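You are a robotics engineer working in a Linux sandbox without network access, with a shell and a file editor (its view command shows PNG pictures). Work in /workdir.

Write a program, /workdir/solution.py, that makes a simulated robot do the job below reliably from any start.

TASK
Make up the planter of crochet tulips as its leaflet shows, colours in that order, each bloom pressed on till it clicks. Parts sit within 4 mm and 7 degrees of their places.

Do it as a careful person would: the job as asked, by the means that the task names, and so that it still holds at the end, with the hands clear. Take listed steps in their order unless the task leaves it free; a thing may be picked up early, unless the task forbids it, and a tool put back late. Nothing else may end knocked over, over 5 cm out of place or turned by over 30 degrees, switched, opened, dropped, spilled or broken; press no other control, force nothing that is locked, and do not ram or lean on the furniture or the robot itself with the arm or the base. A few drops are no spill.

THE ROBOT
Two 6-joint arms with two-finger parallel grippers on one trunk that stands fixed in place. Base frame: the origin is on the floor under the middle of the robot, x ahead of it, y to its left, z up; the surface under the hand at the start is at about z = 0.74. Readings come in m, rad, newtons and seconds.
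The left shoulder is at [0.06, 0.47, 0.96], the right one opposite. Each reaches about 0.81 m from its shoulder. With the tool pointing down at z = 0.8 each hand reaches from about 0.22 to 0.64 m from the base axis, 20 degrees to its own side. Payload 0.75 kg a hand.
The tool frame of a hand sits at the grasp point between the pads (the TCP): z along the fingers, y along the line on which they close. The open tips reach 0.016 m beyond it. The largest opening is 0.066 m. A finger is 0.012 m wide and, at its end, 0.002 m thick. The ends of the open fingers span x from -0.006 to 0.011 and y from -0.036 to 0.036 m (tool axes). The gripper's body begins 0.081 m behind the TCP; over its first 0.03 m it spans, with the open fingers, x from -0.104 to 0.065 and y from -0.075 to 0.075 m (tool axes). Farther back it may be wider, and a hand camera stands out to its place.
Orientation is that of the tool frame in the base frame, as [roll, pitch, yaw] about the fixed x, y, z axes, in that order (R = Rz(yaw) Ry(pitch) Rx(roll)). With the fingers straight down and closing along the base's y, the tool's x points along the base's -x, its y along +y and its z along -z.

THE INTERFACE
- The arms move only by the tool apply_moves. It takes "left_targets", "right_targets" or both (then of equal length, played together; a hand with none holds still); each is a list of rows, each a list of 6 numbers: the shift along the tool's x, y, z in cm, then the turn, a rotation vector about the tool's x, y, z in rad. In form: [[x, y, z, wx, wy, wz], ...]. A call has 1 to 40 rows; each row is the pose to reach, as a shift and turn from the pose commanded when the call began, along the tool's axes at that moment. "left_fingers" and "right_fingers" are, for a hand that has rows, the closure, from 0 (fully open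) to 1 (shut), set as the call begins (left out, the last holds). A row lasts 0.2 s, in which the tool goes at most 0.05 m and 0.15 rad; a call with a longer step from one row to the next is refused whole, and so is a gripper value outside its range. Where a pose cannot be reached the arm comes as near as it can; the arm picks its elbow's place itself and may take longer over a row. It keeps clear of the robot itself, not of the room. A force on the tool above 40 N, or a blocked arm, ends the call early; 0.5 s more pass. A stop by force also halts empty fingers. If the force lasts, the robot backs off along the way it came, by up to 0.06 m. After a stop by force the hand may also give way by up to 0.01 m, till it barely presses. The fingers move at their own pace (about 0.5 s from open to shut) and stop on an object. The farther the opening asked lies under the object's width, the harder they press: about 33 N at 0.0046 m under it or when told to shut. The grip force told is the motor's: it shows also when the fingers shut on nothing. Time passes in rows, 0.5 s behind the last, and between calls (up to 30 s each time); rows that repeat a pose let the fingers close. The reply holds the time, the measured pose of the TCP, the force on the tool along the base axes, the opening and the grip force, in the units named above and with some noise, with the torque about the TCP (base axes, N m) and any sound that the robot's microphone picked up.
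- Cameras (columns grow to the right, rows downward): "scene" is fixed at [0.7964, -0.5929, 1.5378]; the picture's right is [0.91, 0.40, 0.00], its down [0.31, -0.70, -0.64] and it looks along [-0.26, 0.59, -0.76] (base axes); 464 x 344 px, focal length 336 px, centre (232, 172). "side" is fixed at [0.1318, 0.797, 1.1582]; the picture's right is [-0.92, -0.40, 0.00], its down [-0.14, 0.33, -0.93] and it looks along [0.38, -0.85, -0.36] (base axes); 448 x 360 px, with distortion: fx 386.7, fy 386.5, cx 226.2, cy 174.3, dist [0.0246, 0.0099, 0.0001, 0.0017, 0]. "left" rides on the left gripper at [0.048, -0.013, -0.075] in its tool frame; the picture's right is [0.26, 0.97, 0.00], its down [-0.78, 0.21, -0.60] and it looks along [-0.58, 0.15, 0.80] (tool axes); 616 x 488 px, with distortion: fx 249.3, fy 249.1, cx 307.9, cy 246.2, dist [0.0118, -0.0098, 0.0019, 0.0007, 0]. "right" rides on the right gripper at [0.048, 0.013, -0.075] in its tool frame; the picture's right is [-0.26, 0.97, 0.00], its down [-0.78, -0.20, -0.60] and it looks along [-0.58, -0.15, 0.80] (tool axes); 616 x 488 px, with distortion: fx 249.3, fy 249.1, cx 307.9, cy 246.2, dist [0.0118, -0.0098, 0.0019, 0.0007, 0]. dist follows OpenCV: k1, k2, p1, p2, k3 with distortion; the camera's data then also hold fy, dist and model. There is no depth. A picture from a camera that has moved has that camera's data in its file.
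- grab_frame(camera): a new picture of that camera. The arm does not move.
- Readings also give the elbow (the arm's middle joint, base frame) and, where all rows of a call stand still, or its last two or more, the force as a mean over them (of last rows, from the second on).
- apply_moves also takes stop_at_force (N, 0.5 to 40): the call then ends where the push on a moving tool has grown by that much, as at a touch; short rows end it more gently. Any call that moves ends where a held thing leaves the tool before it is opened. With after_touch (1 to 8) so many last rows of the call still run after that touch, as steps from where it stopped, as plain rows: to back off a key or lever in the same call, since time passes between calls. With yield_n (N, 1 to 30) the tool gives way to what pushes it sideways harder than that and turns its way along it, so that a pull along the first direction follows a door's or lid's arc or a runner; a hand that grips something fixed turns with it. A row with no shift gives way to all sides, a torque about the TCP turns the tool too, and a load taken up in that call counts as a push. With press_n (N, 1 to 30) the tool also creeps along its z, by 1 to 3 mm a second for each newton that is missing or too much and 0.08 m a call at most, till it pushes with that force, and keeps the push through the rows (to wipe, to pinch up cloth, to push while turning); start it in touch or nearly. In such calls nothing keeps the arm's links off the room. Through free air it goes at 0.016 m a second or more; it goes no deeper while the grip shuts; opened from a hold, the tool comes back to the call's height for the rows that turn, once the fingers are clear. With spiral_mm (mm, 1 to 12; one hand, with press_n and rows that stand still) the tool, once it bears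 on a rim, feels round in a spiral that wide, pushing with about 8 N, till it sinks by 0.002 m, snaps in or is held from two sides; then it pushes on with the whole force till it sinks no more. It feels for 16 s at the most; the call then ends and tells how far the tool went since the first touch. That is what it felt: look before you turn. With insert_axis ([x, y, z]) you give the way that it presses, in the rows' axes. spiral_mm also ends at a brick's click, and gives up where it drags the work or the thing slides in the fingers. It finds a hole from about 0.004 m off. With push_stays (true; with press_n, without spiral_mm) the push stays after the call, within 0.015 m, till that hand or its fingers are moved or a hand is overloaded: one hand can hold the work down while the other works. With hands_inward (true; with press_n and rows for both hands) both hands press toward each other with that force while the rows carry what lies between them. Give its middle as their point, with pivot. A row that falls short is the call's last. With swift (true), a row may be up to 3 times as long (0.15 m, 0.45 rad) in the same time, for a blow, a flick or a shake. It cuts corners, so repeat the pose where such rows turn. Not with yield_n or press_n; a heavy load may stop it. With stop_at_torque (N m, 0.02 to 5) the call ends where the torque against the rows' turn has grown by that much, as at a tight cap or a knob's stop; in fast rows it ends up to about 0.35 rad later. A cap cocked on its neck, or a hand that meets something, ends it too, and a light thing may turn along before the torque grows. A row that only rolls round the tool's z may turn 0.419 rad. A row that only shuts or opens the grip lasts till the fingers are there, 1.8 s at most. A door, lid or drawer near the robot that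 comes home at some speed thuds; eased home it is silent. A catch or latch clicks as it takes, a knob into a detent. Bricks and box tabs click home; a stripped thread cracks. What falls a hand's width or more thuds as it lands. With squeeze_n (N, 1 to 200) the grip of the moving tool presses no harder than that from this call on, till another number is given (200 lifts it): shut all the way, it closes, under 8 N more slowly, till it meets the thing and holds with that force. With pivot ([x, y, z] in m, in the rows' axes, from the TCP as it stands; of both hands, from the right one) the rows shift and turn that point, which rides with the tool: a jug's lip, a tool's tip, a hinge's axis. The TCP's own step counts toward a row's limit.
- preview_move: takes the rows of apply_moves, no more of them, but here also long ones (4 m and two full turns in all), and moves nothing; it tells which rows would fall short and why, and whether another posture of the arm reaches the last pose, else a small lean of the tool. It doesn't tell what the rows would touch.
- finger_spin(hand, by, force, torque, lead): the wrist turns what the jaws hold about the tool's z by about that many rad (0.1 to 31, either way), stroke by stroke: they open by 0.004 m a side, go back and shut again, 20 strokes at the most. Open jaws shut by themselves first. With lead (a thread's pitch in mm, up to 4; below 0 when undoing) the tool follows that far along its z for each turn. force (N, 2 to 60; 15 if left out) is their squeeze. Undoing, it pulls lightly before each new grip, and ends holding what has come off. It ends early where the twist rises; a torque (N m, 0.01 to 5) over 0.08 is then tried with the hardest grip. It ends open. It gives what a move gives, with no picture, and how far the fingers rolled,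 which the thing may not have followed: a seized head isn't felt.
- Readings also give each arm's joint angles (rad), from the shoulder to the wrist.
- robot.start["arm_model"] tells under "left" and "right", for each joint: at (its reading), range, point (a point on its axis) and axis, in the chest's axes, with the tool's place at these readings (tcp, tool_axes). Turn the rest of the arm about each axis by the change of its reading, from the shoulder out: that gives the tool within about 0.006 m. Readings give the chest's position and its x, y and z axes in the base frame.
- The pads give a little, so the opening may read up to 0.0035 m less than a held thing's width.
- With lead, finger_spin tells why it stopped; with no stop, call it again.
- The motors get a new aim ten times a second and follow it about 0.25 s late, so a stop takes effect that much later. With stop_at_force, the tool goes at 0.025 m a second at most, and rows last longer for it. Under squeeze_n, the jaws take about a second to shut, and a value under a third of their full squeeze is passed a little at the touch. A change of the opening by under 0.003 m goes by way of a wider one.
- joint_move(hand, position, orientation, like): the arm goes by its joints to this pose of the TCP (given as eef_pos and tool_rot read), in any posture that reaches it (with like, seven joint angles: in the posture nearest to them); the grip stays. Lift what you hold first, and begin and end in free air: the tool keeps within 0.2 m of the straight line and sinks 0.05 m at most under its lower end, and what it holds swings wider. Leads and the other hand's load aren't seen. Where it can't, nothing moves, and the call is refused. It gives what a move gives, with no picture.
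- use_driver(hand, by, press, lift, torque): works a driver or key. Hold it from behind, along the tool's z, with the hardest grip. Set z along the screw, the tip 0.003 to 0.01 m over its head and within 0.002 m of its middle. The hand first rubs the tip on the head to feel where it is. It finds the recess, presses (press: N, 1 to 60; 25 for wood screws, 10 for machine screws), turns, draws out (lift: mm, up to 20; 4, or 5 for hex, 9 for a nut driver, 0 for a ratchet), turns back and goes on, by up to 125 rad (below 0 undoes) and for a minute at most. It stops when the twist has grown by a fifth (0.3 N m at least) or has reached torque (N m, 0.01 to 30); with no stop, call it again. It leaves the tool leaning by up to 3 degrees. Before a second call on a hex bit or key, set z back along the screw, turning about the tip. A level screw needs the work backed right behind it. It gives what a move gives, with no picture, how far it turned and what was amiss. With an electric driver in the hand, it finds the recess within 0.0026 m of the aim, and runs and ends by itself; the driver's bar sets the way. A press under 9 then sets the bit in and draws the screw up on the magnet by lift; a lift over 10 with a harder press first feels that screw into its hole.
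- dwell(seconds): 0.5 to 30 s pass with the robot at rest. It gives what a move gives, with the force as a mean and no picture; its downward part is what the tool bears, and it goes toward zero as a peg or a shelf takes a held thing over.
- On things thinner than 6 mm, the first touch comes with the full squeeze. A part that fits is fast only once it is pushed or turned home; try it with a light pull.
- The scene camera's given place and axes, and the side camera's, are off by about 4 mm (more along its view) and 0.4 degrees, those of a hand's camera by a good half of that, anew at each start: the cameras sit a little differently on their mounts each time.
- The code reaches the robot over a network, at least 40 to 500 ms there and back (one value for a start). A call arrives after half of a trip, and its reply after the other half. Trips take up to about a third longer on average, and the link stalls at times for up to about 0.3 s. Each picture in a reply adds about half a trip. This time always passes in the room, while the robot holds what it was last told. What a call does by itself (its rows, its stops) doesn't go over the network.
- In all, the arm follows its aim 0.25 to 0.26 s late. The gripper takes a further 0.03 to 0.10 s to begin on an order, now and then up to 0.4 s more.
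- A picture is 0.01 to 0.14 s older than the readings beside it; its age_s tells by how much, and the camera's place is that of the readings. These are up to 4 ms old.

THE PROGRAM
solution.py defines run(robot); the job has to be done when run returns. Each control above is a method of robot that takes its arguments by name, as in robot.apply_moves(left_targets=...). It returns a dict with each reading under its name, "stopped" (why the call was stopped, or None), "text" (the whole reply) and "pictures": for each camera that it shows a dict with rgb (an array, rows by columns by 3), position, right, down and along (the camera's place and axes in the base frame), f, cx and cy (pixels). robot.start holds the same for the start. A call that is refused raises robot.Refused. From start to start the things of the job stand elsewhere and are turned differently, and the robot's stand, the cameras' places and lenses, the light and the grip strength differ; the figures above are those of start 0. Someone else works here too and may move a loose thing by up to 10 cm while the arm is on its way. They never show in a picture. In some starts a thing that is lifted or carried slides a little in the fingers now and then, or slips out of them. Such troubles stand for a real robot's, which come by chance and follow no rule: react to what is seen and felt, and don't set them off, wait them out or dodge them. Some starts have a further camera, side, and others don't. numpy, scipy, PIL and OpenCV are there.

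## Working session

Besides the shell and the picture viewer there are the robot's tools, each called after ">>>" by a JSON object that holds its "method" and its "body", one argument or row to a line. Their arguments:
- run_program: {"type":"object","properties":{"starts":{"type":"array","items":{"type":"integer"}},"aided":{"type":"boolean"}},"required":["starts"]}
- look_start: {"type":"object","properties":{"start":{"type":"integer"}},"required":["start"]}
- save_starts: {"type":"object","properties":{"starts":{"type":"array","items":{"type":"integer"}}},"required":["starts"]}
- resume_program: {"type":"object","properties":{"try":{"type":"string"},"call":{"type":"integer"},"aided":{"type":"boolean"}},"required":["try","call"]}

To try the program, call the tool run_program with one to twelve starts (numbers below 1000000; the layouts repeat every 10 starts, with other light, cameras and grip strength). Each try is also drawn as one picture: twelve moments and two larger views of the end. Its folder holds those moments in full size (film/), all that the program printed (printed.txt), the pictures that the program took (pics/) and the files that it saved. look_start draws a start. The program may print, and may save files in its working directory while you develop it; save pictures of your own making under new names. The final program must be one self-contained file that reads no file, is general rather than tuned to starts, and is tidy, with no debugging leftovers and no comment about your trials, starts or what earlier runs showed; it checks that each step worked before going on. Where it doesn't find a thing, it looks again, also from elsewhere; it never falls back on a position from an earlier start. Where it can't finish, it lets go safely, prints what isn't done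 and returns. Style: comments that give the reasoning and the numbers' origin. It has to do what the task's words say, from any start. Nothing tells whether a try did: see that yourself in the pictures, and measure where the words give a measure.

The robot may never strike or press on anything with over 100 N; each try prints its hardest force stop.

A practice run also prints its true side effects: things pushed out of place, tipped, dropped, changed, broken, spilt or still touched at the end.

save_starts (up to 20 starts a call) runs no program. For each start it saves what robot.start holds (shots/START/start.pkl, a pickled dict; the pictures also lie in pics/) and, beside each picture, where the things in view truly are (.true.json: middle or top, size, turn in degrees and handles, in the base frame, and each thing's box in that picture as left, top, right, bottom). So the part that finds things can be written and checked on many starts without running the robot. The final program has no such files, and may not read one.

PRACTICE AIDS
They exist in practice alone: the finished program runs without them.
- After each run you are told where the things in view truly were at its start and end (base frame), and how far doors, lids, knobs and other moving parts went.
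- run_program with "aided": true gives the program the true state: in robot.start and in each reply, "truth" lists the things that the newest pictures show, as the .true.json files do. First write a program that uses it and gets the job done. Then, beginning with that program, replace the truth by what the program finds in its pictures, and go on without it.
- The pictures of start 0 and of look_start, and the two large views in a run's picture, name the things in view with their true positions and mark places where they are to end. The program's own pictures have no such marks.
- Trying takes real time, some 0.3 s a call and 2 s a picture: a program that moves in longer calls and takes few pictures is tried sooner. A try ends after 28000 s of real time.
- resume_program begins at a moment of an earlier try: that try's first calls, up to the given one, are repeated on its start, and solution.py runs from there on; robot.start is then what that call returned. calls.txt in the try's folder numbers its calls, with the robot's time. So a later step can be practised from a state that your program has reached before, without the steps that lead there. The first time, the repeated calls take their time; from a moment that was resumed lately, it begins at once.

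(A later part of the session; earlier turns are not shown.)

```bash
cd /workdir && cat src/80_job.py src/85_run.py
```

```text
# ----------------------------------------------------------------------------
# Deciding which part goes where next
# ----------------------------------------------------------------------------

CORRIDOR = 45 * MM  # beside the dragged planter, for the hand on its wall
SPINE = np.outer(np.linspace(-130, 130, 9), [1, 0, 0]) * MM  # the planter lies within PLANTER_RADIUS of these
PLANTER_RADIUS = 43 * MM


def drag_paths(start, sites, bend, count=13):
    """Poses on the ways from start to sites. The larger bend is, the later they go sideways."""
    share = np.linspace(0, 1, count)
    shift, turned = sites.p - start.p, wrap(yaw_of(sites) - yaw_of(start), np.pi)
    return standing(start.p[0] + np.multiply.outer(shift[..., 0], share),
                    start.p[1] + np.multiply.outer(shift[..., 1], share ** bend),
                    yaw_of(start) + np.multiply.outer(turned, share))


def swept(part, paths):
    """Whether the planter, dragged along each of these paths, would come too close to a part."""
    gaps = level_gaps(part.skin, paths.place(SPINE)).min(-1)
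    return gaps.min(-1) < np.minimum(PLANTER_RADIUS + CORRIDOR, gaps[..., 0] - 4 * MM)


class Planner(Worker):
    def __init__(self, robot):
        super().__init__(robot)
        self.root = Slot(PLANTER_KIND, part=self.planter)
        self.steps = []  # the leaflet's steps, each a list of slots
        self.decided = False  # whether the planter's site is chosen
        self.path = None  # along which the planter is still to be dragged

    def lay_out(self, colours):
        """The leaflet's steps: pad, stems, leaves, blooms in these colours from the left, toadstool."""
        pad = Slot(PAD_KIND, self.root)
        stems = [Slot(STEM_KIND, pad, (*hole[:2], rise)) for hole, rise in zip(HOLES, STEM_RISES)]
        self.steps = [[pad], stems, [Slot(LEAVES_KIND, stem, (0, 0, -stem.offset[2])) for stem in stems],
                      [Slot(BLOOM_KINDS[colour], stem) for colour, stem in zip(colours, stems)],
                      [Slot(TOADSTOOL_KIND, pad, (*HOLES[5, :2], 0))]]

    @property
    def slots(self):
        return [slot for step in self.steps for slot in step]

    @property
    def site(self):
        """Where the planter is to be filled, with its first hole on the robot's left."""
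        if self.pad.fitted:
            return self.pad.pose @ standing(0, 0, z=-PAD_KIND.seat)
        return leftward(self.path[-1] if self.path else self.planter.pose)

    def loose(self, kind=None):
        return [part for part in self.placed([self.planter, self.rack])
                if not part.fitted and kind in (None, part.kind)]

    def movable(self):
        """The loose parts that can stand about on the table."""
        return [part for part in self.loose() if part.kind is not STEM_KIND]

    def finished(self, site):
        """Points on the finished planter."""
        return np.vstack([slot.planned(site).place(slot.kind.shape.skin) for slot in [self.root] + self.slots])

    def spaces(self, without=(), extra=()):
        """Each arm's space, with the other arm parked."""
        return [self.space(arm, without, [arm.other.parked], extra) for arm in self.arms]

    def picking_costs(self, parts, planter):
        """How hard it is to take each part with these points for the planter, and no loose part in the way."""
        spaces = self.spaces([part for part in self.parts if part is not self.rack], [planter])
        return np.array([min(Stop(space, part.kind, part.pose[None], part.kind.holds).cheapest() for space in spaces)
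                         for part in parts])

    def choose_site(self):
        """Find the place for the planter at which the job is easiest, and the way there.

        Where it stands, an arm seldom reaches both a part and that part's hole.
        """
        start, parts = self.planter.pose, self.movable()
        x, y, turned = np.mgrid[0.3:0.62:0.02, -0.16:0.2:0.02, -45:46:15].reshape(3, -1)
        turned = np.r_[0, turned] * DEG
        sites = leftward(standing(np.r_[start.p[0], x], np.r_[start.p[1], y], yaw_of(start) + turned))
        fixed = np.vstack([self.clutter.skin, self.rack.skin])
        rest = np.array([part.kind.resting_cost for part in parts])
        bends, costs, before = (1, 3, 8), [], self.picking_costs(parts, self.planter.skin)
        for bend in bends:
            paths = drag_paths(start, sites, bend)
            gaps = level_gaps(fixed, paths.place(SPINE)).min(-1) - PLANTER_RADIUS
            free = gaps.min(1) > np.minimum(15 * MM, gaps[:, 0] - 2 * MM)
            cost = np.where(free, 0.1 * bend + 2 * np.clip(1 - gaps[:, -1] / (50 * MM), 0, 1), np.inf)
            for part, price in zip(parts, np.where(np.isfinite(before), rest, 30)):
                cost[free] += price * swept(part, paths[free])
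            costs.append(cost)
        cost = np.min(costs, axis=0) + 8 * length(sites.p - start.p) + 4 * np.abs(turned)
        cost[1:] += 2  # for dragging it at all
        free = np.flatnonzero(np.isfinite(cost))
        for slot in self.slots:
            cost[free] += self.fitting_cost(slot, sites[free])
        # What it costs to take the parts past the planter is slow to work out, so only the best sites get it.
        least, known = self.picking_costs(parts, np.zeros((0, 3))).clip(max=30), set()
        while cost.argmin() not in known:
            best = cost.argmin()
            known.add(best)
            if len(known) > 25:
                cost[np.setdiff1d(free, list(known))] = np.inf
            early = np.minimum(before, self.picking_costs(parts, sites[best].place(PLANTER.skin))) + rest
            cost[best] += (np.minimum(self.picking_costs(parts, self.finished(sites[best])), early).clip(max=30) - least).sum()
        best, self.decided = cost.argmin(), True
        self.path = drag_paths(start, sites[best], bends[np.argmin(costs, axis=0)[best]]) if best else None

    def fitting_cost(self, slot, sites):
        """The arms' strain in filling a slot with the planter at each site, with a rest on the way if need be."""
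        kind, costs = slot.kind, []
        holds = [hold for hold in kind.holds if hold.fits and hold.tilt == 45 and (kind is PAD_KIND or hold.dislike < 0.3)]
        dislike = np.array([hold.dislike for hold in holds])
        for space in self.spaces():
            goal = Stop(space, kind, slot.planned(sites), holds, slot.hover).strain + dislike
            if kind is TOADSTOOL_KIND:  # the flowers beside it leave room only for a hand that comes from across
                goal = goal[:, [5, 6, 7, 17, 18, 19]]
            starts = Stop(space, kind, stacked([part.pose for part in self.parts if part.kind is kind]), holds).strain.min(1)
            costs.append((goal.min(1) + np.minimum(starts.min(0), kind.resting_cost)).min(1))
        # Both arms must get near: one to hold the part and one to watch.
        farther = np.max([length(slot.planned(sites).p - arm.chain.shoulder) for arm in self.arms], axis=0)
        return np.minimum(np.min(costs, axis=0), 30) + 10 * np.maximum(farther - 0.8, 0)

    def in_the_way(self):
        """The parts that the planter would run into, or that its flowers would put out of reach."""
        parts = [part for part in self.movable() if part is not self.pad]
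        now, later = (self.picking_costs(parts, skin) for skin in (self.planter.skin, self.finished(self.site)))
        shut_in = [part for part, cost, then in zip(parts, now, later) if cost + part.kind.resting_cost < then]
        return [part for part in self.movable() if part in shut_in or self.path and swept(part, self.path)]

    def plan_drag(self):
        """The move that takes the planter farthest along its path, and that stretch of the path."""
        start, holds, spaces = self.planter.pose, PLANTER_KIND.holds, self.spaces([self.planter])
        path = self.path[min(length(self.path.p - start.p).argmin(), len(self.path.p) - 3):]
        share = np.linspace(0, 1, len(path.p))
        # The way begins where the planter truly is, and joins the planned one at its end.
        first = PLANTER_KIND.like(start, path[0])
        path = standing(*(path.p + np.outer(1 - share, first.p - path[0].p)).T[:2],
                        yaw_of(path) + (1 - share) * wrap(yaw_of(first) - yaw_of(path[0])))
        starts, ends = ([Stop(space, PLANTER_KIND, poses, holds, rise) for space in spaces]
                        for poses, rise in ((path[:1], None), (path[2:], 0)))
        for stop in starts + ends:
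            stop.cost[:, 1] = np.inf  # it can't be turned end for end
        while True:
            move = first_move(starts, ends, goal_cost=6 * (1 - share[2:]) + 2 * (share[2:] < 1))
            if not move.arm:
                raise Trouble("no hand can drag the planter")
            stretch, side = path[:length(path.p - move.target.p).argmin() + 1], self.arms.index(move.arm)
            q = move.arm.chain.solve(stretch @ move.hold.tool)
            free = (spaces[side].room(q, move.hold.width) > 5 * MM) & np.isfinite(move.arm.chain.strain(q))
            if free.all():
                return move, stretch
            ends[side].cost[max(free.argmin() - 2, 0):, :, holds.index(move.hold)] = np.inf

    def resting_places(self, part, rests=None):
        """Free places on the table for a part, in one of these rests, and what speaks against each."""
        kind, random = part.kind, np.random.default_rng(0)
        upright = part.pose.R[2, 2] > 0.9
        # A toadstool stands only on its point, and a stem not at all; all else is best left standing.
        rests = rests or (kind.rests[1:2] if kind in (TOADSTOOL_KIND, STEM_KIND) else kind.rests[:1 if upright else 2])
        x, y, yaw = random.uniform((0.2, -0.42, 0), (0.66, 0.6, 2 * np.pi), (1500 if kind.round else 6000, 3)).T
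        places = standing(x, y, yaw) @ stacked(rests)[random.integers(len(rests), size=len(x))]
        things = [self.clutter.skin] + [other.skin for other in self.placed([part])]
        for other in self.loose():  # the hand comes to a far part low over the table
            way = min((arm.chain.shoulder - other.pose.p for arm in self.arms), key=length) * [1, 1, 0]
            if other is not part and length(way) > 0.55:
                things.append(other.pose.p + np.outer(np.linspace(0, length(way) - 0.55, 20), unit(way)))
        skin = kind.shape.skin
        footprints = places.place(np.vstack([skin[random.choice(len(skin), 60)], kind.shape.corners[::7]]))
        gaps = level_gaps(np.vstack(things), footprints).min(1)
        if self.path:
            spines = self.path.place(SPINE).reshape(-1, 3)
            gaps = np.minimum(gaps, level_gaps(spines, footprints, 0.2).min(1) - PLANTER_RADIUS - CORRIDOR)
        free = gaps > 12 * MM
        cost = kind.resting_cost + 2 * np.clip(1 - gaps / (60 * MM), 0, 1) ** 2 + 2 * length(places.p - part.pose.p)
        best = np.flatnonzero(free)[np.argsort(cost[free])][:700 if kind.round else 2500]
        return places[best], cost[best]

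    def plan(self, parts, slot):
        """The best first move toward filling a slot with one of these parts, and that part."""
        for rests in (False, True):
            move, part = min([(self.plan_part(part, slot, rests), part) for part in parts], key=lambda pair: pair[0].cost)
            if move.cost < 2 * slot.kind.resting_cost:
                break
        return move, part

    def plan_aside(self, parts):
        """The best move that takes one of these parts to a place where it can wait, and that part."""
        moves = [(self.plan_part(part, self.open_slots(part.kind)[0], True, early=True), part) for part in parts]
        return min(moves, key=lambda pair: pair[0].cost)

    def plan_part(self, part, slot, rests, early=False):
        """The first move toward a slot, with rests on the table if allowed.

        A part that is moved early must rest, and at a place where it can be had when its turn has come.
        """
        kind = part.kind
        holds = [*kind.holds, *(kind.fallen_holds if part.pose.R[2, 2] < 0.9 else ())]
        now = later = self.spaces([part])
        if early:
            planter = self.site.place(PLANTER.skin) if part is self.pad else self.finished(self.site)
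            later = self.spaces([part, self.planter, self.pad], [planter])
        holder = next((arm for arm in self.arms if arm.held is part), None)
        if holder:
            holds.append(Hold(holder.grip.inverse(), holder.hold.width, fits=holder.hold.fits))
        seat = (slot.planned(self.site) if early else slot.pose).shifted(UP * kind.drop)
        starts = [Stop(space, kind, part.pose[None], holds) for space in now]
        goals = [Stop(space, kind, seat[None], holds, slot.hover - kind.drop) for space in now]
        for start, goal in zip(starts, goals):
            goal.cost[..., [not hold.fits for hold in holds]] = np.inf
            if early:
                goal.checked = set(np.ndindex(goal.cost.shape))
            if holder:
                start.cost[:], start.checked = np.inf, {(0, 0, len(holds) - 1)}
                start.cost[0, 0, -1] = 0 if start.arm is holder else np.inf
        places, cost = self.resting_places(part) if rests else (None, [])
        if not len(cost):
            return Move() if early else first_move(starts, goals)
        puts = [Stop(space, kind, places, holds, SETTING_RISE) for space in now]
        picks = [Stop(space, kind, places, holds) for space in later]
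        for pick in picks:
            pick.cost[..., len(holds) - bool(holder):] = np.inf
        return first_move(starts, goals, 0.0, puts, picks, cost, direct=not early)

    def plan_adjusting(self, part):
        holds = [hold for hold in part.kind.holds if hold.fits]
        stops = [Stop(space, part.kind, part.pose[None], holds) for space in self.spaces([part])]
        move = first_move(stops, stops)
        if not move.arm:
            raise Trouble(f"no hand can get at the {part.kind.name}")
        return move

    def open_slots(self, kind):
        """A kind's empty slots, in an order that keeps the filled ones out of the hand's way."""
        slots = [slot for slot in self.slots if slot.kind is kind and not slot.part]
        shoulder, site = self.arms[int(self.rack.pose.p[1] < 0)].chain.shoulder, self.site
        if kind is LEAVES_KIND:  # the far row first, since the hand comes from across
            ahead = site.R[:, 1] * np.sign(site.R[:, 1] @ (site.p - shoulder))
            return sorted(slots, key=lambda slot: -round(ahead @ (slot.planned(site).p - site.p) / (8 * MM)))
        return sorted(slots, key=lambda slot: -length(slot.planned(site).p - shoulder))


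# ----------------------------------------------------------------------------
# The job
# ----------------------------------------------------------------------------

MOST_MOVES, MOST_TROUBLES = 100, 30  # the job takes 17 moves, and some more for parts that rest on the way


class Job(Planner):
    def carry_out(self, move, part, slot=None):
        if not move.arm:
            raise Trouble(f"there is no way to move the {part.kind.name}")
        if move.arm.held is not part:
            self.take(part, move)
        if move.last:
            self.fit_in(move.arm, slot, move.target)
        else:
            self.set_down(move.arm, move.target)

    def prepare(self):
        """Make one move toward having the planter at its site and room around it. Returns whether one was needed."""
        in_the_way = self.in_the_way()
        if in_the_way:
            move, part = self.plan_aside(in_the_way)
            if move.arm or self.path and any(swept(part, self.path) for part in in_the_way):
                self.carry_out(move, part)
                return True
        if self.path and misfit(PLANTER_KIND, self.planter.pose, self.path[-1]) < 5:
            self.path = None
        if self.path:
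            self.drag(*self.plan_drag())
        return bool(self.path)

    def fill(self, step):
        """Make one move toward filling a step's slots."""
        kinds = dict.fromkeys(slot.kind for slot in step if not slot.part)
        for slot in [slot for kind in kinds for slot in self.open_slots(kind)]:
            move, part = self.plan(self.loose(slot.kind), slot)
            if move.arm:
                return self.carry_out(move, part, slot)
        # Other parts stand too close to these.
        wanted = np.array([part.pose.p for kind in kinds for part in self.loose(kind)])
        gaps = {part: level_gaps(part.skin, wanted, 0.15).min() for part in self.movable() if part.kind not in kinds}
        for neighbour in sorted(gaps, key=gaps.get):
            move = self.plan_aside([neighbour])[0] if gaps[neighbour] < 0.15 else Move()
            if move.arm:
                return self.carry_out(move, neighbour)
        raise Trouble(f"there is no way to fit the {part.kind.name}")

    def go_on_with(self, arm, step):
        """Move the part that a hand still holds after a trouble. One that keeps missing is set down and taken anew."""
        part = arm.held
        aside = self.plan_aside([part])[0]
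        for slot in self.open_slots(part.kind):
            if slot in step and not self.path and (arm.misses < 4 or not aside.arm):
                move = self.plan([part], slot)[0]
                if move.arm:
                    return self.carry_out(move, part, slot)
        self.carry_out(aside, part)

    def advance(self):
        """Make the next move. Returns whether anything was left to do."""
        step = next((step for step in self.steps if not all(slot.settled for slot in step)), [])
        holder = next((arm for arm in self.arms if arm.held), None)
        askew = next((slot for slot in step if slot.part and not slot.settled), None)
        if holder:
            self.go_on_with(holder, step)
        elif askew:
            askew.corrections += 1
            self.adjust(askew, self.plan_adjusting(askew.part))
        elif step and (self.pad.fitted or not self.prepare()):
            self.fill(step)
        return bool(step)

    def inspect(self):
        """Look the planter over, a pair of holes at a time. Returns whether all still sits well."""
        views = []
        for hole in HOLES.reshape(3, 2, 3).mean(1):
            points = self.pad.pose.place(hole + np.outer([20, 60, 110], UP) * MM)
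            arm, eyes = min(self.arms, key=lambda arm: length(arm.chain.shoulder - points[0])), []
            self.park(arm.other)
            for _ in range(2):
                views.append(self.watch(arm, points, eyes, 0.2, self.parts))
                eyes.append(views[-1].pose.p)
        for slot in self.slots:
            if slot.kind is not STEM_KIND:  # a stem sits well if its bloom does
                self.check(slot, views)
        return all(slot.settled for slot in self.slots)

    def begin(self):
        """Calibrate, find the kit and read the leaflet."""
        colours = read_leaflet(self.survey()) or read_leaflet(self.tour((0.04, 0, -0.02)))
        if not colours:
            raise Hopeless("the leaflet can't be read")
        print("The leaflet shows, from the left:", ", ".join(colours))
        self.lay_out(colours)

    def work(self):
        troubles = 0
        for _ in range(MOST_MOVES):
            try:
                self.decided &= not self.planter.lost
                if self.planter.lost or not any(arm.held for arm in self.arms):
                    self.search()
                if not self.decided and not self.pad.fitted:
                    self.choose_site()
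                if not self.advance() and self.inspect():
                    return
            except Trouble as trouble:
                print(f"Trouble: {trouble}.")
                troubles += 1
                if troubles > MOST_TROUBLES:
                    break
                for arm in sorted(self.arms, key=lambda arm: arm.held is not None):
                    self.retreat(arm)
        raise Hopeless("too much went wrong")

    def put_away(self, arm):
        """Put a held part down on the nearest free spot, just as it hangs in the fingers."""
        part, pose = arm.held, arm.tool @ arm.grip
        rest = Pose(-(part.kind.shape.corners @ pose.R[2]).min() * UP, pose.R)
        stop = Stop(self.space(arm), part.kind, self.resting_places(part, [rest])[0],
                    [Hold(arm.grip.inverse(), arm.hold.width)], SETTING_RISE)
        self.set_down(arm, stop.places[stop.best()[:2]])

    def finish(self):
        """Leave the hands empty and clear of everything."""
        for arm in self.arms:
            with contextlib.suppress(Trouble):
                if arm.held:
                    self.put_away(arm)
            with contextlib.suppress(Trouble):
                if arm.held:
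                    self.let_go(arm)
            self.retreat(arm)


def run(robot):
    job = Job(robot)
    try:
        job.begin()
        job.work()
    except (Hopeless, Trouble) as reason:
        print(f"Giving up: {reason}.")
    finally:
        job.finish()
    undone = [slot.kind.name for slot in job.slots if not slot.done] if job.slots else ["all parts"]
    print("Not fitted as they should be: " + ", ".join(undone) if undone else "The planter is made up.")
```

```bash
cd /workdir && cat src/30_arm.py src/42_kinds.py
```

```text
# ----------------------------------------------------------------------------
# Moving a soft, sticky arm precisely
# ----------------------------------------------------------------------------

class Trouble(Exception):
    """A step that did not work; the caller may look again and retry."""


class Hopeless(Exception):
    """The job can't be finished."""


FULL_OPENING = 66 * MM

# A joint rests below its aim by SAG for each N m of weight on it, and friction
# holds it back by STICK plus STICK_BY_LOAD for each N m. It yields by GIVE for
# each N m of a push. All are in rad, measured as aim minus reading.
SAG = np.array([0, 3.0, 2.9, 16, 12, 0]) * 1e-3
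STICK = np.array([4.0, 3.5, 3.0, 2, 2, 4]) * 1e-3
STICK_BY_LOAD = np.array([0, 1.3, 1.2, 0, 0, 0]) * 1e-3
GIVE = np.array([3.0, 4.0, 3.7, 16, 11, 40]) * 1e-3


class Arm:
    """One arm, steered through the aims of its joints so as to allow for their lag."""

    def __init__(self, link, side):
        self.link, self.side = link, side
        self.chain = Chain(link.robot.start, side)
        self.update(link.robot.start)
        self.trim = np.zeros((2, 6))  # learnt lag beyond the model, going down and going up
        self.lose_aim()
        # Parked, the hand hangs in front of its shoulder, 0.3 m above the table.
        self.parked = self.chain.solve(Pose(self.chain.shoulder + [0.24, 0, 0.09], leaning(0, 0.1)))
        self.held = None  # the part in the fingers
        self.grip = None  # its pose in the tool frame
        self.hold = None  # how it was taken
        self.misses = 0  # and how often it has missed its place since

    def update(self, reply):
        self.q = self.chain.read(reply, self.side)
        self.opening = reply[self.side + "_gripper_width"]

    @property
    def tool(self):
        return self.chain.tool(self.q)

    @property
    def other(self):
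        return next(arm for arm in self.link.arms.values() if arm is not self)

    @property
    def load(self):
        """Points of the held part in the tool frame, or None."""
        skin = self.held and self.held.kind.shape.skin
        return self.held and self.grip.place(skin[::1 + len(skin) // 600])

    def learn_camera(self, views):
        """Find the fingers in this camera's pictures; they are its grey card."""
        brightest = np.max([view.rgb.max(2) for view in views], axis=0)
        always_dark = (brightest < 0.45 * np.percentile(brightest, 75)).astype(np.uint8)
        core = cv2.erode(always_dark, np.ones((9, 9))) > 0
        self.grey = np.mean([view.rgb[core].mean(0) for view in views], axis=0)
        self.finger_pixels = cv2.dilate(always_dark, np.ones((13, 13))) > 0

    def aims(self, q, way=0):
        """The aims that bring the joints to q, going up (way 1), down (-1) or resting (0)."""
        load = self.chain.weight_torque(q)
        trim = (self.trim[0] * (1 - way) + self.trim[1] * (1 + way)) / 2
        return q - SAG * load + way * (STICK + STICK_BY_LOAD * np.abs(load)) + trim

    def lose_aim(self):
        """Rows count from the commanded pose, which after a stop can only be guessed."""
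        self.aim, self.aim_known = self.aims(self.q), False

    def regain_aim(self):
        """joint_move takes an absolute pose, so it makes the commanded pose known again."""
        aim = self.aims(self.q)
        pose = self.chain.nominal(aim)
        with contextlib.suppress(Trouble):
            reply = self.link.call("joint_move", hand=self.side, position=pose.p.tolist(),
                                   orientation=Rotation.from_matrix(pose.R).as_euler("xyz").tolist(),
                                   like=np.insert(aim * self.chain.sign, 2, 0.0).tolist())
            self.aim, self.aim_known = aim, not reply["stopped"]

    def _rows(self, poses, **options):
        """Command poses of the faultless arm's tool, 40 at the most."""
        rows = self.chain.nominal(self.aim).inverse() @ poses
        reply = self.link.call("apply_moves", **options, **{
            self.side + "_targets": np.c_[rows.p * 100, rotvec_of(rows.R).round(9)].tolist()})
        self.aim = self.chain.solve_nominal(poses[-1])
        if reply["stopped"]:
            self.lose_aim()
        self.check_grip()
        if reply["stopped"]:
            raise Trouble(f"the {self.side} arm was stopped: {reply['stopped']}")

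    def check_grip(self):
        if self.held and self.opening < self.hold.width / 2:
            part = self.release()
            part.lost = True
            raise Trouble(f"the {part.kind.name} slipped out of the fingers")

    def release(self):
        """Note that the held part is held no longer."""
        part, self.held = self.held, None
        part.pose = self.tool @ self.grip
        return part

    def _steps(self, path):
        """How far the tool shifts and turns from each posture to the next."""
        pose = self.chain.nominal(path)
        return length(np.diff(pose.p, axis=0)), length(rotvec_of(pose.R[1:] @ transposed(pose.R[:-1])))

    def send(self, aims):
        """Command these aims, with rows put between where a step is near the limits of 0.05 m and 0.15 rad."""
        aims = np.vstack([self.aim, aims])
        shifts, turns = self._steps(aims)
        cuts = np.maximum(shifts / 0.045, turns / 0.135)
        cuts[0] = max(cuts[0], np.abs(aims[1] - aims[0]).max() / 0.03)  # a gentle start
        aims = np.vstack([np.linspace(a, b, int(cut) + 2)[1:] for a, b, cut in zip(aims, aims[1:], cuts)])
        for first in range(0, len(aims), 40):
            self._rows(self.chain.nominal(aims[first:first + 40]))

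    def _paced(self, path, stride):
        """The path cut into even rows, with a gentle start and end."""
        shifts, turns = self._steps(path)
        effort = np.max([shifts / stride, turns / 0.11, np.abs(np.diff(path, axis=0)).max(1) / 0.15], axis=0)
        done = np.r_[0, np.cumsum(effort + 1e-9)]
        rows = np.arange(np.ceil(done[-1]) + 1) + 0.5
        share = np.cumsum(np.minimum(1, np.minimum(rows, rows[::-1])))
        marks = np.r_[0, share / share[-1]] * done[-1]
        return np.stack([np.interp(marks, done, joint) for joint in path.T], axis=1)

    def follow(self, path, stride=0.03, relax=True, learn=True):
        """Go through these postures, by stride a row.

        A joint that is held by friction slowly creeps on to its aim, so at the
        end the aims are relaxed to the middle of the friction band.
        """
        path = self._paced(np.vstack([self.q, path]), stride)
        way = np.clip(np.diff(path, axis=0) / 0.05e-3, -1, 1)
        aims = self.aims(path[1:], way)
        self.send(np.vstack([aims, aims[-1], aims[-1]] + [self.aims(path[-1])] * relax))
        miss = path[-1] - self.q
        if np.abs(miss).max() > 0.08:  # far more than friction and load explain
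            self.lose_aim()
            raise Trouble(f"the {self.side} arm did not arrive")
        if learn:
            lesson = np.clip(miss, -0.01, 0.01) * (np.abs(way[-1]) == 1)
            self.trim += lesson * (0.3 + 0.15 * np.outer([-1, 1], way[-1]))
            self.trim = np.clip(self.trim, -0.03, 0.03)

    def straight(self, goal, stride=0.01, **options):
        path = self.chain.solve(self.tool.toward(goal, np.linspace(0, 1, 16)[1:]))
        if not self.chain.possible(path).all() or np.abs(np.diff(path, axis=0)).max() > 0.5:
            raise Trouble(f"the {self.side} arm can't go straight there")
        self.follow(path, stride, **options)

    def slide(self, shift, stride=0.003):
        """Shift the aim without any turn, which would add a jitter of some mrad."""
        rows = int(np.clip(np.ceil(length(shift) / stride), 2, 39))
        share = np.r_[np.arange(1, rows + 1), rows] / rows
        self._rows(self.chain.nominal(self.aim).shifted(share[:, None] * shift))

    def _speeds(self, point):
        """How a point that rides with the tool moves with each joint."""
        J = self.chain.jacobian(self.q + self.chain.errors[OFFSETS])
        return J[:3] - cross_matrix(self.tool.R @ point) @ J[3:]

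    def settle(self, goal, point, tolerance, tries=5):
        """Nudge the arm till a point that rides with the tool is at goal.

        Each joint is taken as a hinge with play: it stays put till its aim has
        left the friction band. The band is taken narrow so as to fall short.
        """
        for _ in range(tries):
            wanted, shift = goal - self.tool.place(point), np.zeros(3)
            if length(wanted) < tolerance:
                break
            low = np.minimum(self.aims(self.q, -0.8), self.aim)
            high = np.maximum(self.aims(self.q, 0.8), self.aim)
            by_shift, speeds = np.linalg.inv(self.chain.jacobian(self.aim))[:, :3], self._speeds(point)
            for _ in range(60):
                aim = self.aim + by_shift @ shift
                shift += 0.6 * (wanted - speeds @ (aim - np.clip(aim, low, high)))
            self.slide(shift)
        return length(goal - self.tool.place(point))

    def come_down_to(self, pose, point, tolerance):
        """Arrive at pose from above with this point of the tool on its plumb line.

        Each arrival scatters by about 1 mm, but the readings show by how much,
        and from there a short way straight down drifts by only a third of that.
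        So the hand bobs up and comes down again till an arrival is good.
        """
        bias = np.zeros(3)
        for attempt in range(14):
            bob = pose.shifted(bias + np.outer([8, 4, 0], UP) * MM)
            self.follow(self.chain.solve(bob), stride=0.004, relax=False, learn=attempt % 4 == 0)
            miss = pose.place(point) - self.tool.place(point)
            if length(miss[:2]) < tolerance * (1 + attempt / 10) and abs(miss[2]) < 1.5 * MM:
                return
            bias += 0.5 * miss * (attempt % 4 > 0)

    def lower(self, point, bottom, force, step, done=lambda: False):
        """Take a point of the tool straight down to bottom, pushing with force at the most.

        Aiming deeper would make a blocked tool skid sideways, as the joints give
        unequally. So the way that is owed is turned into a force, and each joint
        is given its own share of that force.
        """
        start, lag = self.tool, self.aim - self.aims(self.q)
        top = start.place(point)
        wanted, drift = top[2], np.zeros(3)
        while not done():
            at, speeds = self.tool.place(point), self._speeds(point)
            owed = max(at[2] - wanted, 0)
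            push = owed / (speeds[2] ** 2 @ GIVE)
            if push > force or at[2] < bottom[2] - 2 * MM:
                break
            advance = np.clip(at[2] - bottom[2], 3 * MM, step)
            wanted -= advance
            drift[:2] += 0.5 * np.clip(bottom - at, -2 * MM, 2 * MM)[:2]
            drift = np.clip(drift, -4 * MM, 4 * MM)
            q = self.chain.solve(start.shifted(drift + UP * (wanted + owed - top[2])))
            aim = self.aims(q) + lag - GIVE * speeds[2] * push
            self.send(np.array([(self.aim + aim) / 2, aim, aim]))
        self.send(np.array([self.aims(self.q)] * 2))

    def fingers(self, opening, squeeze=200):
        closure = float(np.clip(1 - opening / FULL_OPENING, 0, 1))
        self._rows(self.chain.nominal(self.aim[None]), squeeze_n=squeeze, **{self.side + "_fingers": closure})

    def look(self):
        picture = self.link.call("grab_frame", camera=self.side)["pictures"][self.side]
        for arm in (self, self.other):
            arm.check_grip()
        return View(picture, self, self.other)

    def looking(self, eye, at, lift=20 * DEG):
        """Tool poses from which the camera at eye sees at, lift off the fingers' direction.

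        The open fingers hide the sides of the picture from about 22 degrees on.
        """
        gaze = unit(at - eye)
        R = leaning(np.arctan2(gaze[..., 1], gaze[..., 0]), np.arccos(-gaze[..., 2]) - lift)
        return Pose(eye - apply(R, self.chain.mount().p), R)


class Link:
    """The robot's two arms, kept up to date by every reply."""

    def __init__(self, robot):
        self.robot = robot
        self.pressing = None  # the slot that a click would come from
        self.arms = {side: Arm(self, side) for side in ("left", "right")}

    def call(self, name, **arguments):
        try:
            reply = getattr(self.robot, name)(**arguments)
        except self.robot.Refused as refusal:
            raise Trouble(f"{name} was refused: {refusal}") from None
        sounds = [line for line in reply["text"].splitlines() if line.startswith("heard")]
        if self.pressing and any("snap" in sound or "click" in sound for sound in sounds):
            self.pressing.clicked = True
        for arm in self.arms.values():
            if arm.side + "_eef_pos" in reply:
                arm.update(reply)
        return reply


# ----------------------------------------------------------------------------
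# The kinds of parts: how they may lie, be held and be fitted
# ----------------------------------------------------------------------------

PINCH = np.array([2, 0, 7]) * MM  # the middle of the fingers' pads, in the tool frame
FINGERTIP = np.array([-1, 0, 14.7]) * MM  # and a spot near their corner, for a stem that lies on the table
UPRIGHT = standing(0, 0, z=0)


@dataclass
class Hold:
    tool: Pose  # in the part's frame
    width: float  # what the opening reads
    dislike: float = 0.0
    fits: bool = True  # false if it serves only to move the part about on the table

    @property
    def tilt(self):
        return round(np.arccos(-self.tool.R[2, 2]) / DEG)

    def opening(self, spare):
        return min(self.width + spare, FULL_OPENING)


def pinch(point_mm, width_mm, tilt, heading=0, bank=0, spot=PINCH, **options):
    """The hold of a part's point at a spot of the fingers, with the tool leaning so (degrees) and banked about the part's x."""
    R = about(0, bank * DEG) @ leaning(heading * DEG, tilt * DEG)
    return Hold(Pose(np.multiply(point_mm, MM) - R @ spot, R), width_mm * MM, **options)


def lying(shape, middle_mm, down=(1, 0, 0)):
    """The pose in which a shape lies on the face that is met going down from its centre of mass."""
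    faces = ConvexHull(shape.corners).equations
    closing = np.maximum(faces[:, :3] @ down, 1e-9)
    face = faces[np.argmin(-(faces @ [0, 0, middle_mm * MM, 1]) / closing)]
    return Pose(-face[3] * UP, swing(face[:3], -UP))


@dataclass(eq=False)
class Kind:
    name: str
    shape: Solid
    turns: int  # in how many turns about its z it looks the same (24 stands for round)
    rests: list  # its poses on the table, the usual one first
    holds: list = ()
    fallen_holds: list = ()  # further ones for a part that has fallen over
    seat: float = 0.0  # height of its foot over the origin of what takes it
    depth: float = 0.0  # how far it slides from the first touch to the seat
    drop: float = 0.0  # the last of that way, which it falls by itself
    gap: float = 14 * MM  # it is measured so far above its opening: clear of it, yet close to it in the pictures
    force: float = 0.0  # the push (N) that seats it
    clicks: bool = False
    sway: tuple = (1.5, 4, 1)  # degrees by which it may turn in the fingers: most about the line on which they close
    tips: np.ndarray = field(default_factory=lambda: np.zeros((1, 3)))  # the points that must hit the opening
    aim: float = 0.5 * MM  # and how well: a third of their play
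    lift: float = 30 * MM  # how far it is lifted straight up when it is picked
    approach: tuple = (50 * MM, 10 * MM)  # the open hand comes from so far above and behind
    resting_cost: float = 2.5  # a rest on the table is worth avoiding as much as a strained posture

    @property
    def round(self):
        return self.turns > 2

    def turned(self, pose):
        """All poses in which the part looks as it does in pose; for a lying one, the first has y level."""
        up = pose.R[..., 2, :]
        first = np.arctan2(up[..., 1], up[..., 0]) * self.round * (np.abs(up[..., 2]) < 0.9)
        angles = first[..., None] + 2 * np.pi * np.arange(self.turns) / self.turns
        return Pose(pose.p[..., None, :], pose.R[..., None, :, :]) @ standing(0, 0, angles, 0)

    def like(self, pose, model):
        """The pose that looks like pose and is nearest to model."""
        if self.round:
            return Pose(pose.p, swing(model.R[:, 2], pose.R[:, 2]) @ model.R)
        poses = self.turned(pose)
        return poses[np.argmax(poses.R[:, :, 0] @ model.R[:, 0])]


# Seats and depths: the planter's floor is 8 mm thick and its rim 46 mm high; the
# pad's holes are 36.5 mm deep; a stem is 135 mm long, the last 12 mm being its pin.
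# The pad is let go before the fingers meet the rim; a high pinch gets it out again. The
# fingers must lean by 40 degrees or more to keep the hand off a stem that rises above them.
# A part that has fallen over is taken with any tilt; below 0, the camera is on the other side.
FALLEN_TILTS = (75, 90, -90, -105, -120, -135)
PLANTER_KIND = Kind("planter", PLANTER, 2, [UPRIGHT],
                    [pinch((along, wall, 38), 7.8, tilt, heading, dislike=(along / 45) ** 2)
                     for along in range(-100, 101, 20) for wall in (-34.6, 34.6)
                     for tilt in (15, 30, 40) for heading in (0, 180)], lift=0)
RACK_KIND = Kind("rack", RACK, 2, [UPRIGHT])
PAD_KIND = Kind("pad", PAD, 2, [UPRIGHT],
                [pinch((along, 0, height), 57.8, tilt, dislike=(along / 30) ** 2 + (height - 42) / 8)
                 for along in range(20, -81, -20) for height, tilt in ((42, 10), (42, 25), (42, 36), (49, 45), (50.5, 25))],
                seat=8 * MM, depth=38 * MM, drop=11 * MM, gap=60 * MM,  # nearer, it would hide the planter
                force=6, tips=np.array([(-140, 0, 0), (140, 0, 0)]) * MM, aim=0.9 * MM)
STEM_KIND = Kind("stem", STEM, 24, [UPRIGHT.shifted(6 * MM * UP), lying(STEM, 60)],
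                 [pinch((0, 0, height), 5.6, tilt, dislike=(height - 54) / 40 + max(tilt - 45, 0) / 25)
                  for height in (54, 70) for tilt in (38, 45, 53, 62)],
                 [pinch((0, 0, 68), 5.6, tilt, spot=FINGERTIP, fits=0 < tilt < 75) for tilt in (45, 55, 65) + FALLEN_TILTS],
                 seat=16 * MM, depth=36.5 * MM, force=5, lift=45 * MM, approach=(10 * MM, 45 * MM), resting_cost=12)
# A leaf pair's sleeve can be pinched only with the blades between the jaws. One that
# faces the wrong way for that is first moved by a blade, which slopes by 22 degrees.
LEAVES_KIND = Kind("leaf pair", LEAVES, 2, [UPRIGHT, lying(LEAVES, 24)],
                   [pinch((0, 0, 17), 17.5, tilt, 90) for tilt in (10, 25, 36, 40, 45, 52)]
                   + [pinch((0, 0, 17), 17.5, tilt, 90 + askew, dislike=1) for tilt in (45, 52) for askew in (-12, 12)]
                   + [pinch((near, 17.5, 46), 2.5, tilt, heading, -22, dislike=0.5, fits=False)
                      for tilt in (45, 55, 65, 72) for heading, near in ((0, -2.5), (180, 2.5))],
                   [pinch((near * np.sign(tilt), 17.5, 46), 2.5, tilt, heading, -22, dislike=0.5, fits=False)
                    for tilt in FALLEN_TILTS[1:] for heading, near in ((0, -2.5), (180, 2.5))],
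                   seat=36.5 * MM, depth=98.5 * MM, force=4, sway=(1.5, 4, 8), aim=0.8 * MM, approach=(50 * MM, 25 * MM))
TOADSTOOL_KIND = Kind("toadstool", TOADSTOOL, 24, [UPRIGHT, lying(TOADSTOOL, 40), lying(TOADSTOOL, 40, UP)],
                      [pinch((0, 0, 44), 32.5, tilt, dislike=abs(tilt - 45) / 100)
                       for tilt in (10, 25, 35, 45, 55, 65)],
                      [pinch((0, 0, 44), 32.5, tilt, dislike=0.3, fits=False) for tilt in FALLEN_TILTS + (-150,)],
                      seat=32.5 * MM, depth=20 * MM, force=5, resting_cost=5)
BLOOM_KINDS = {colour: Kind(colour + " bloom", shape, 24, [UPRIGHT, lying(shape, 20), lying(shape, 20, UP)],
                            [pinch((0, 0, 24), 33, tilt, dislike=abs(tilt - 35) / 100)
                             for tilt in (10, 25, 35, 45, 52)]
                            + [pinch((0, 0, 28), 33, tilt, heading, dislike=0.3) for tilt in (56, 62) for heading in (0, 7.5)],
                            [pinch((0, 0, 22), 33, tilt, dislike=0.3, fits=False) for tilt in FALLEN_TILTS]
                            + [pinch((0, 0, 20), 39.5, 0, bank=bank, dislike=1, fits=False) for bank in (-90, 90)],  # end to end
                            seat=123 * MM, depth=12 * MM, force=14, clicks=True, aim=0.7 * MM,
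                            sway=(0.7, 1, 1))  # its outline is too round to tell more
               for colour, shape in BLOOMS.items()}


def leftward(pose):
    """The planter or the pad turned end for end if need be, so that its first hole is on the robot's left."""
    return pose @ standing(0, 0, np.pi * (pose.R[..., 1, 0] < 0), 0)


@dataclass(eq=False)
class Part:
    kind: Kind
    pose: Pose = None  # where it was last seen
    lost: bool = True
    fitted: bool = False

    @property
    def skin(self):
        return self.pose.place(self.kind.shape.skin)

    def met(self, eye, rays, swell=0.0):
        """How far along each ray from eye the part is met (inf if it is missed)."""
        shape, eye, rays = self.kind.shape, self.pose.local(eye), rays @ self.pose.R
        met, to_middle = np.full(len(rays), np.inf), shape.middle - eye
        near = to_middle @ to_middle - (rays @ to_middle) ** 2 < (shape.radius + swell) ** 2
        if near.any():
            met[near] = shape.entries(eye, rays[near], swell).min(1)
        return met


@dataclass(eq=False)
class Slot:
    """A place in the finished planter: on the part in the slot below, shifted by offset."""
    kind: Kind
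    below: object = None
    offset: tuple = (0, 0, 0)
    part: Part = None
    tries: int = 0  # to put a part in
    corrections: int = 0  # of a part that was in
    clicked: bool = False
    done: bool = False  # its part has been seen to sit well

    @property
    def settled(self):
        """Whether it is done, or as good as five corrections could make it."""
        return self.done or self.part is not None and self.corrections >= 5

    def over(self, pose):
        return pose @ standing(*self.offset[:2], z=self.kind.seat + self.offset[2])

    @property
    def depth(self):
        return self.kind.depth - self.offset[2]

    @property
    def hover(self):
        return self.depth + self.kind.gap

    @property
    def pose(self):
        return self.over(self.below.part.pose)

    @property
    def plumb(self):
        """Its pose if no stem leans."""
        return self.over(self.below.pose) if self.below.kind is STEM_KIND else self.pose

    def planned(self, site):
        """Its pose with the planter at site."""
        return self.over(self.below.planned(site)) if self.below else site
```

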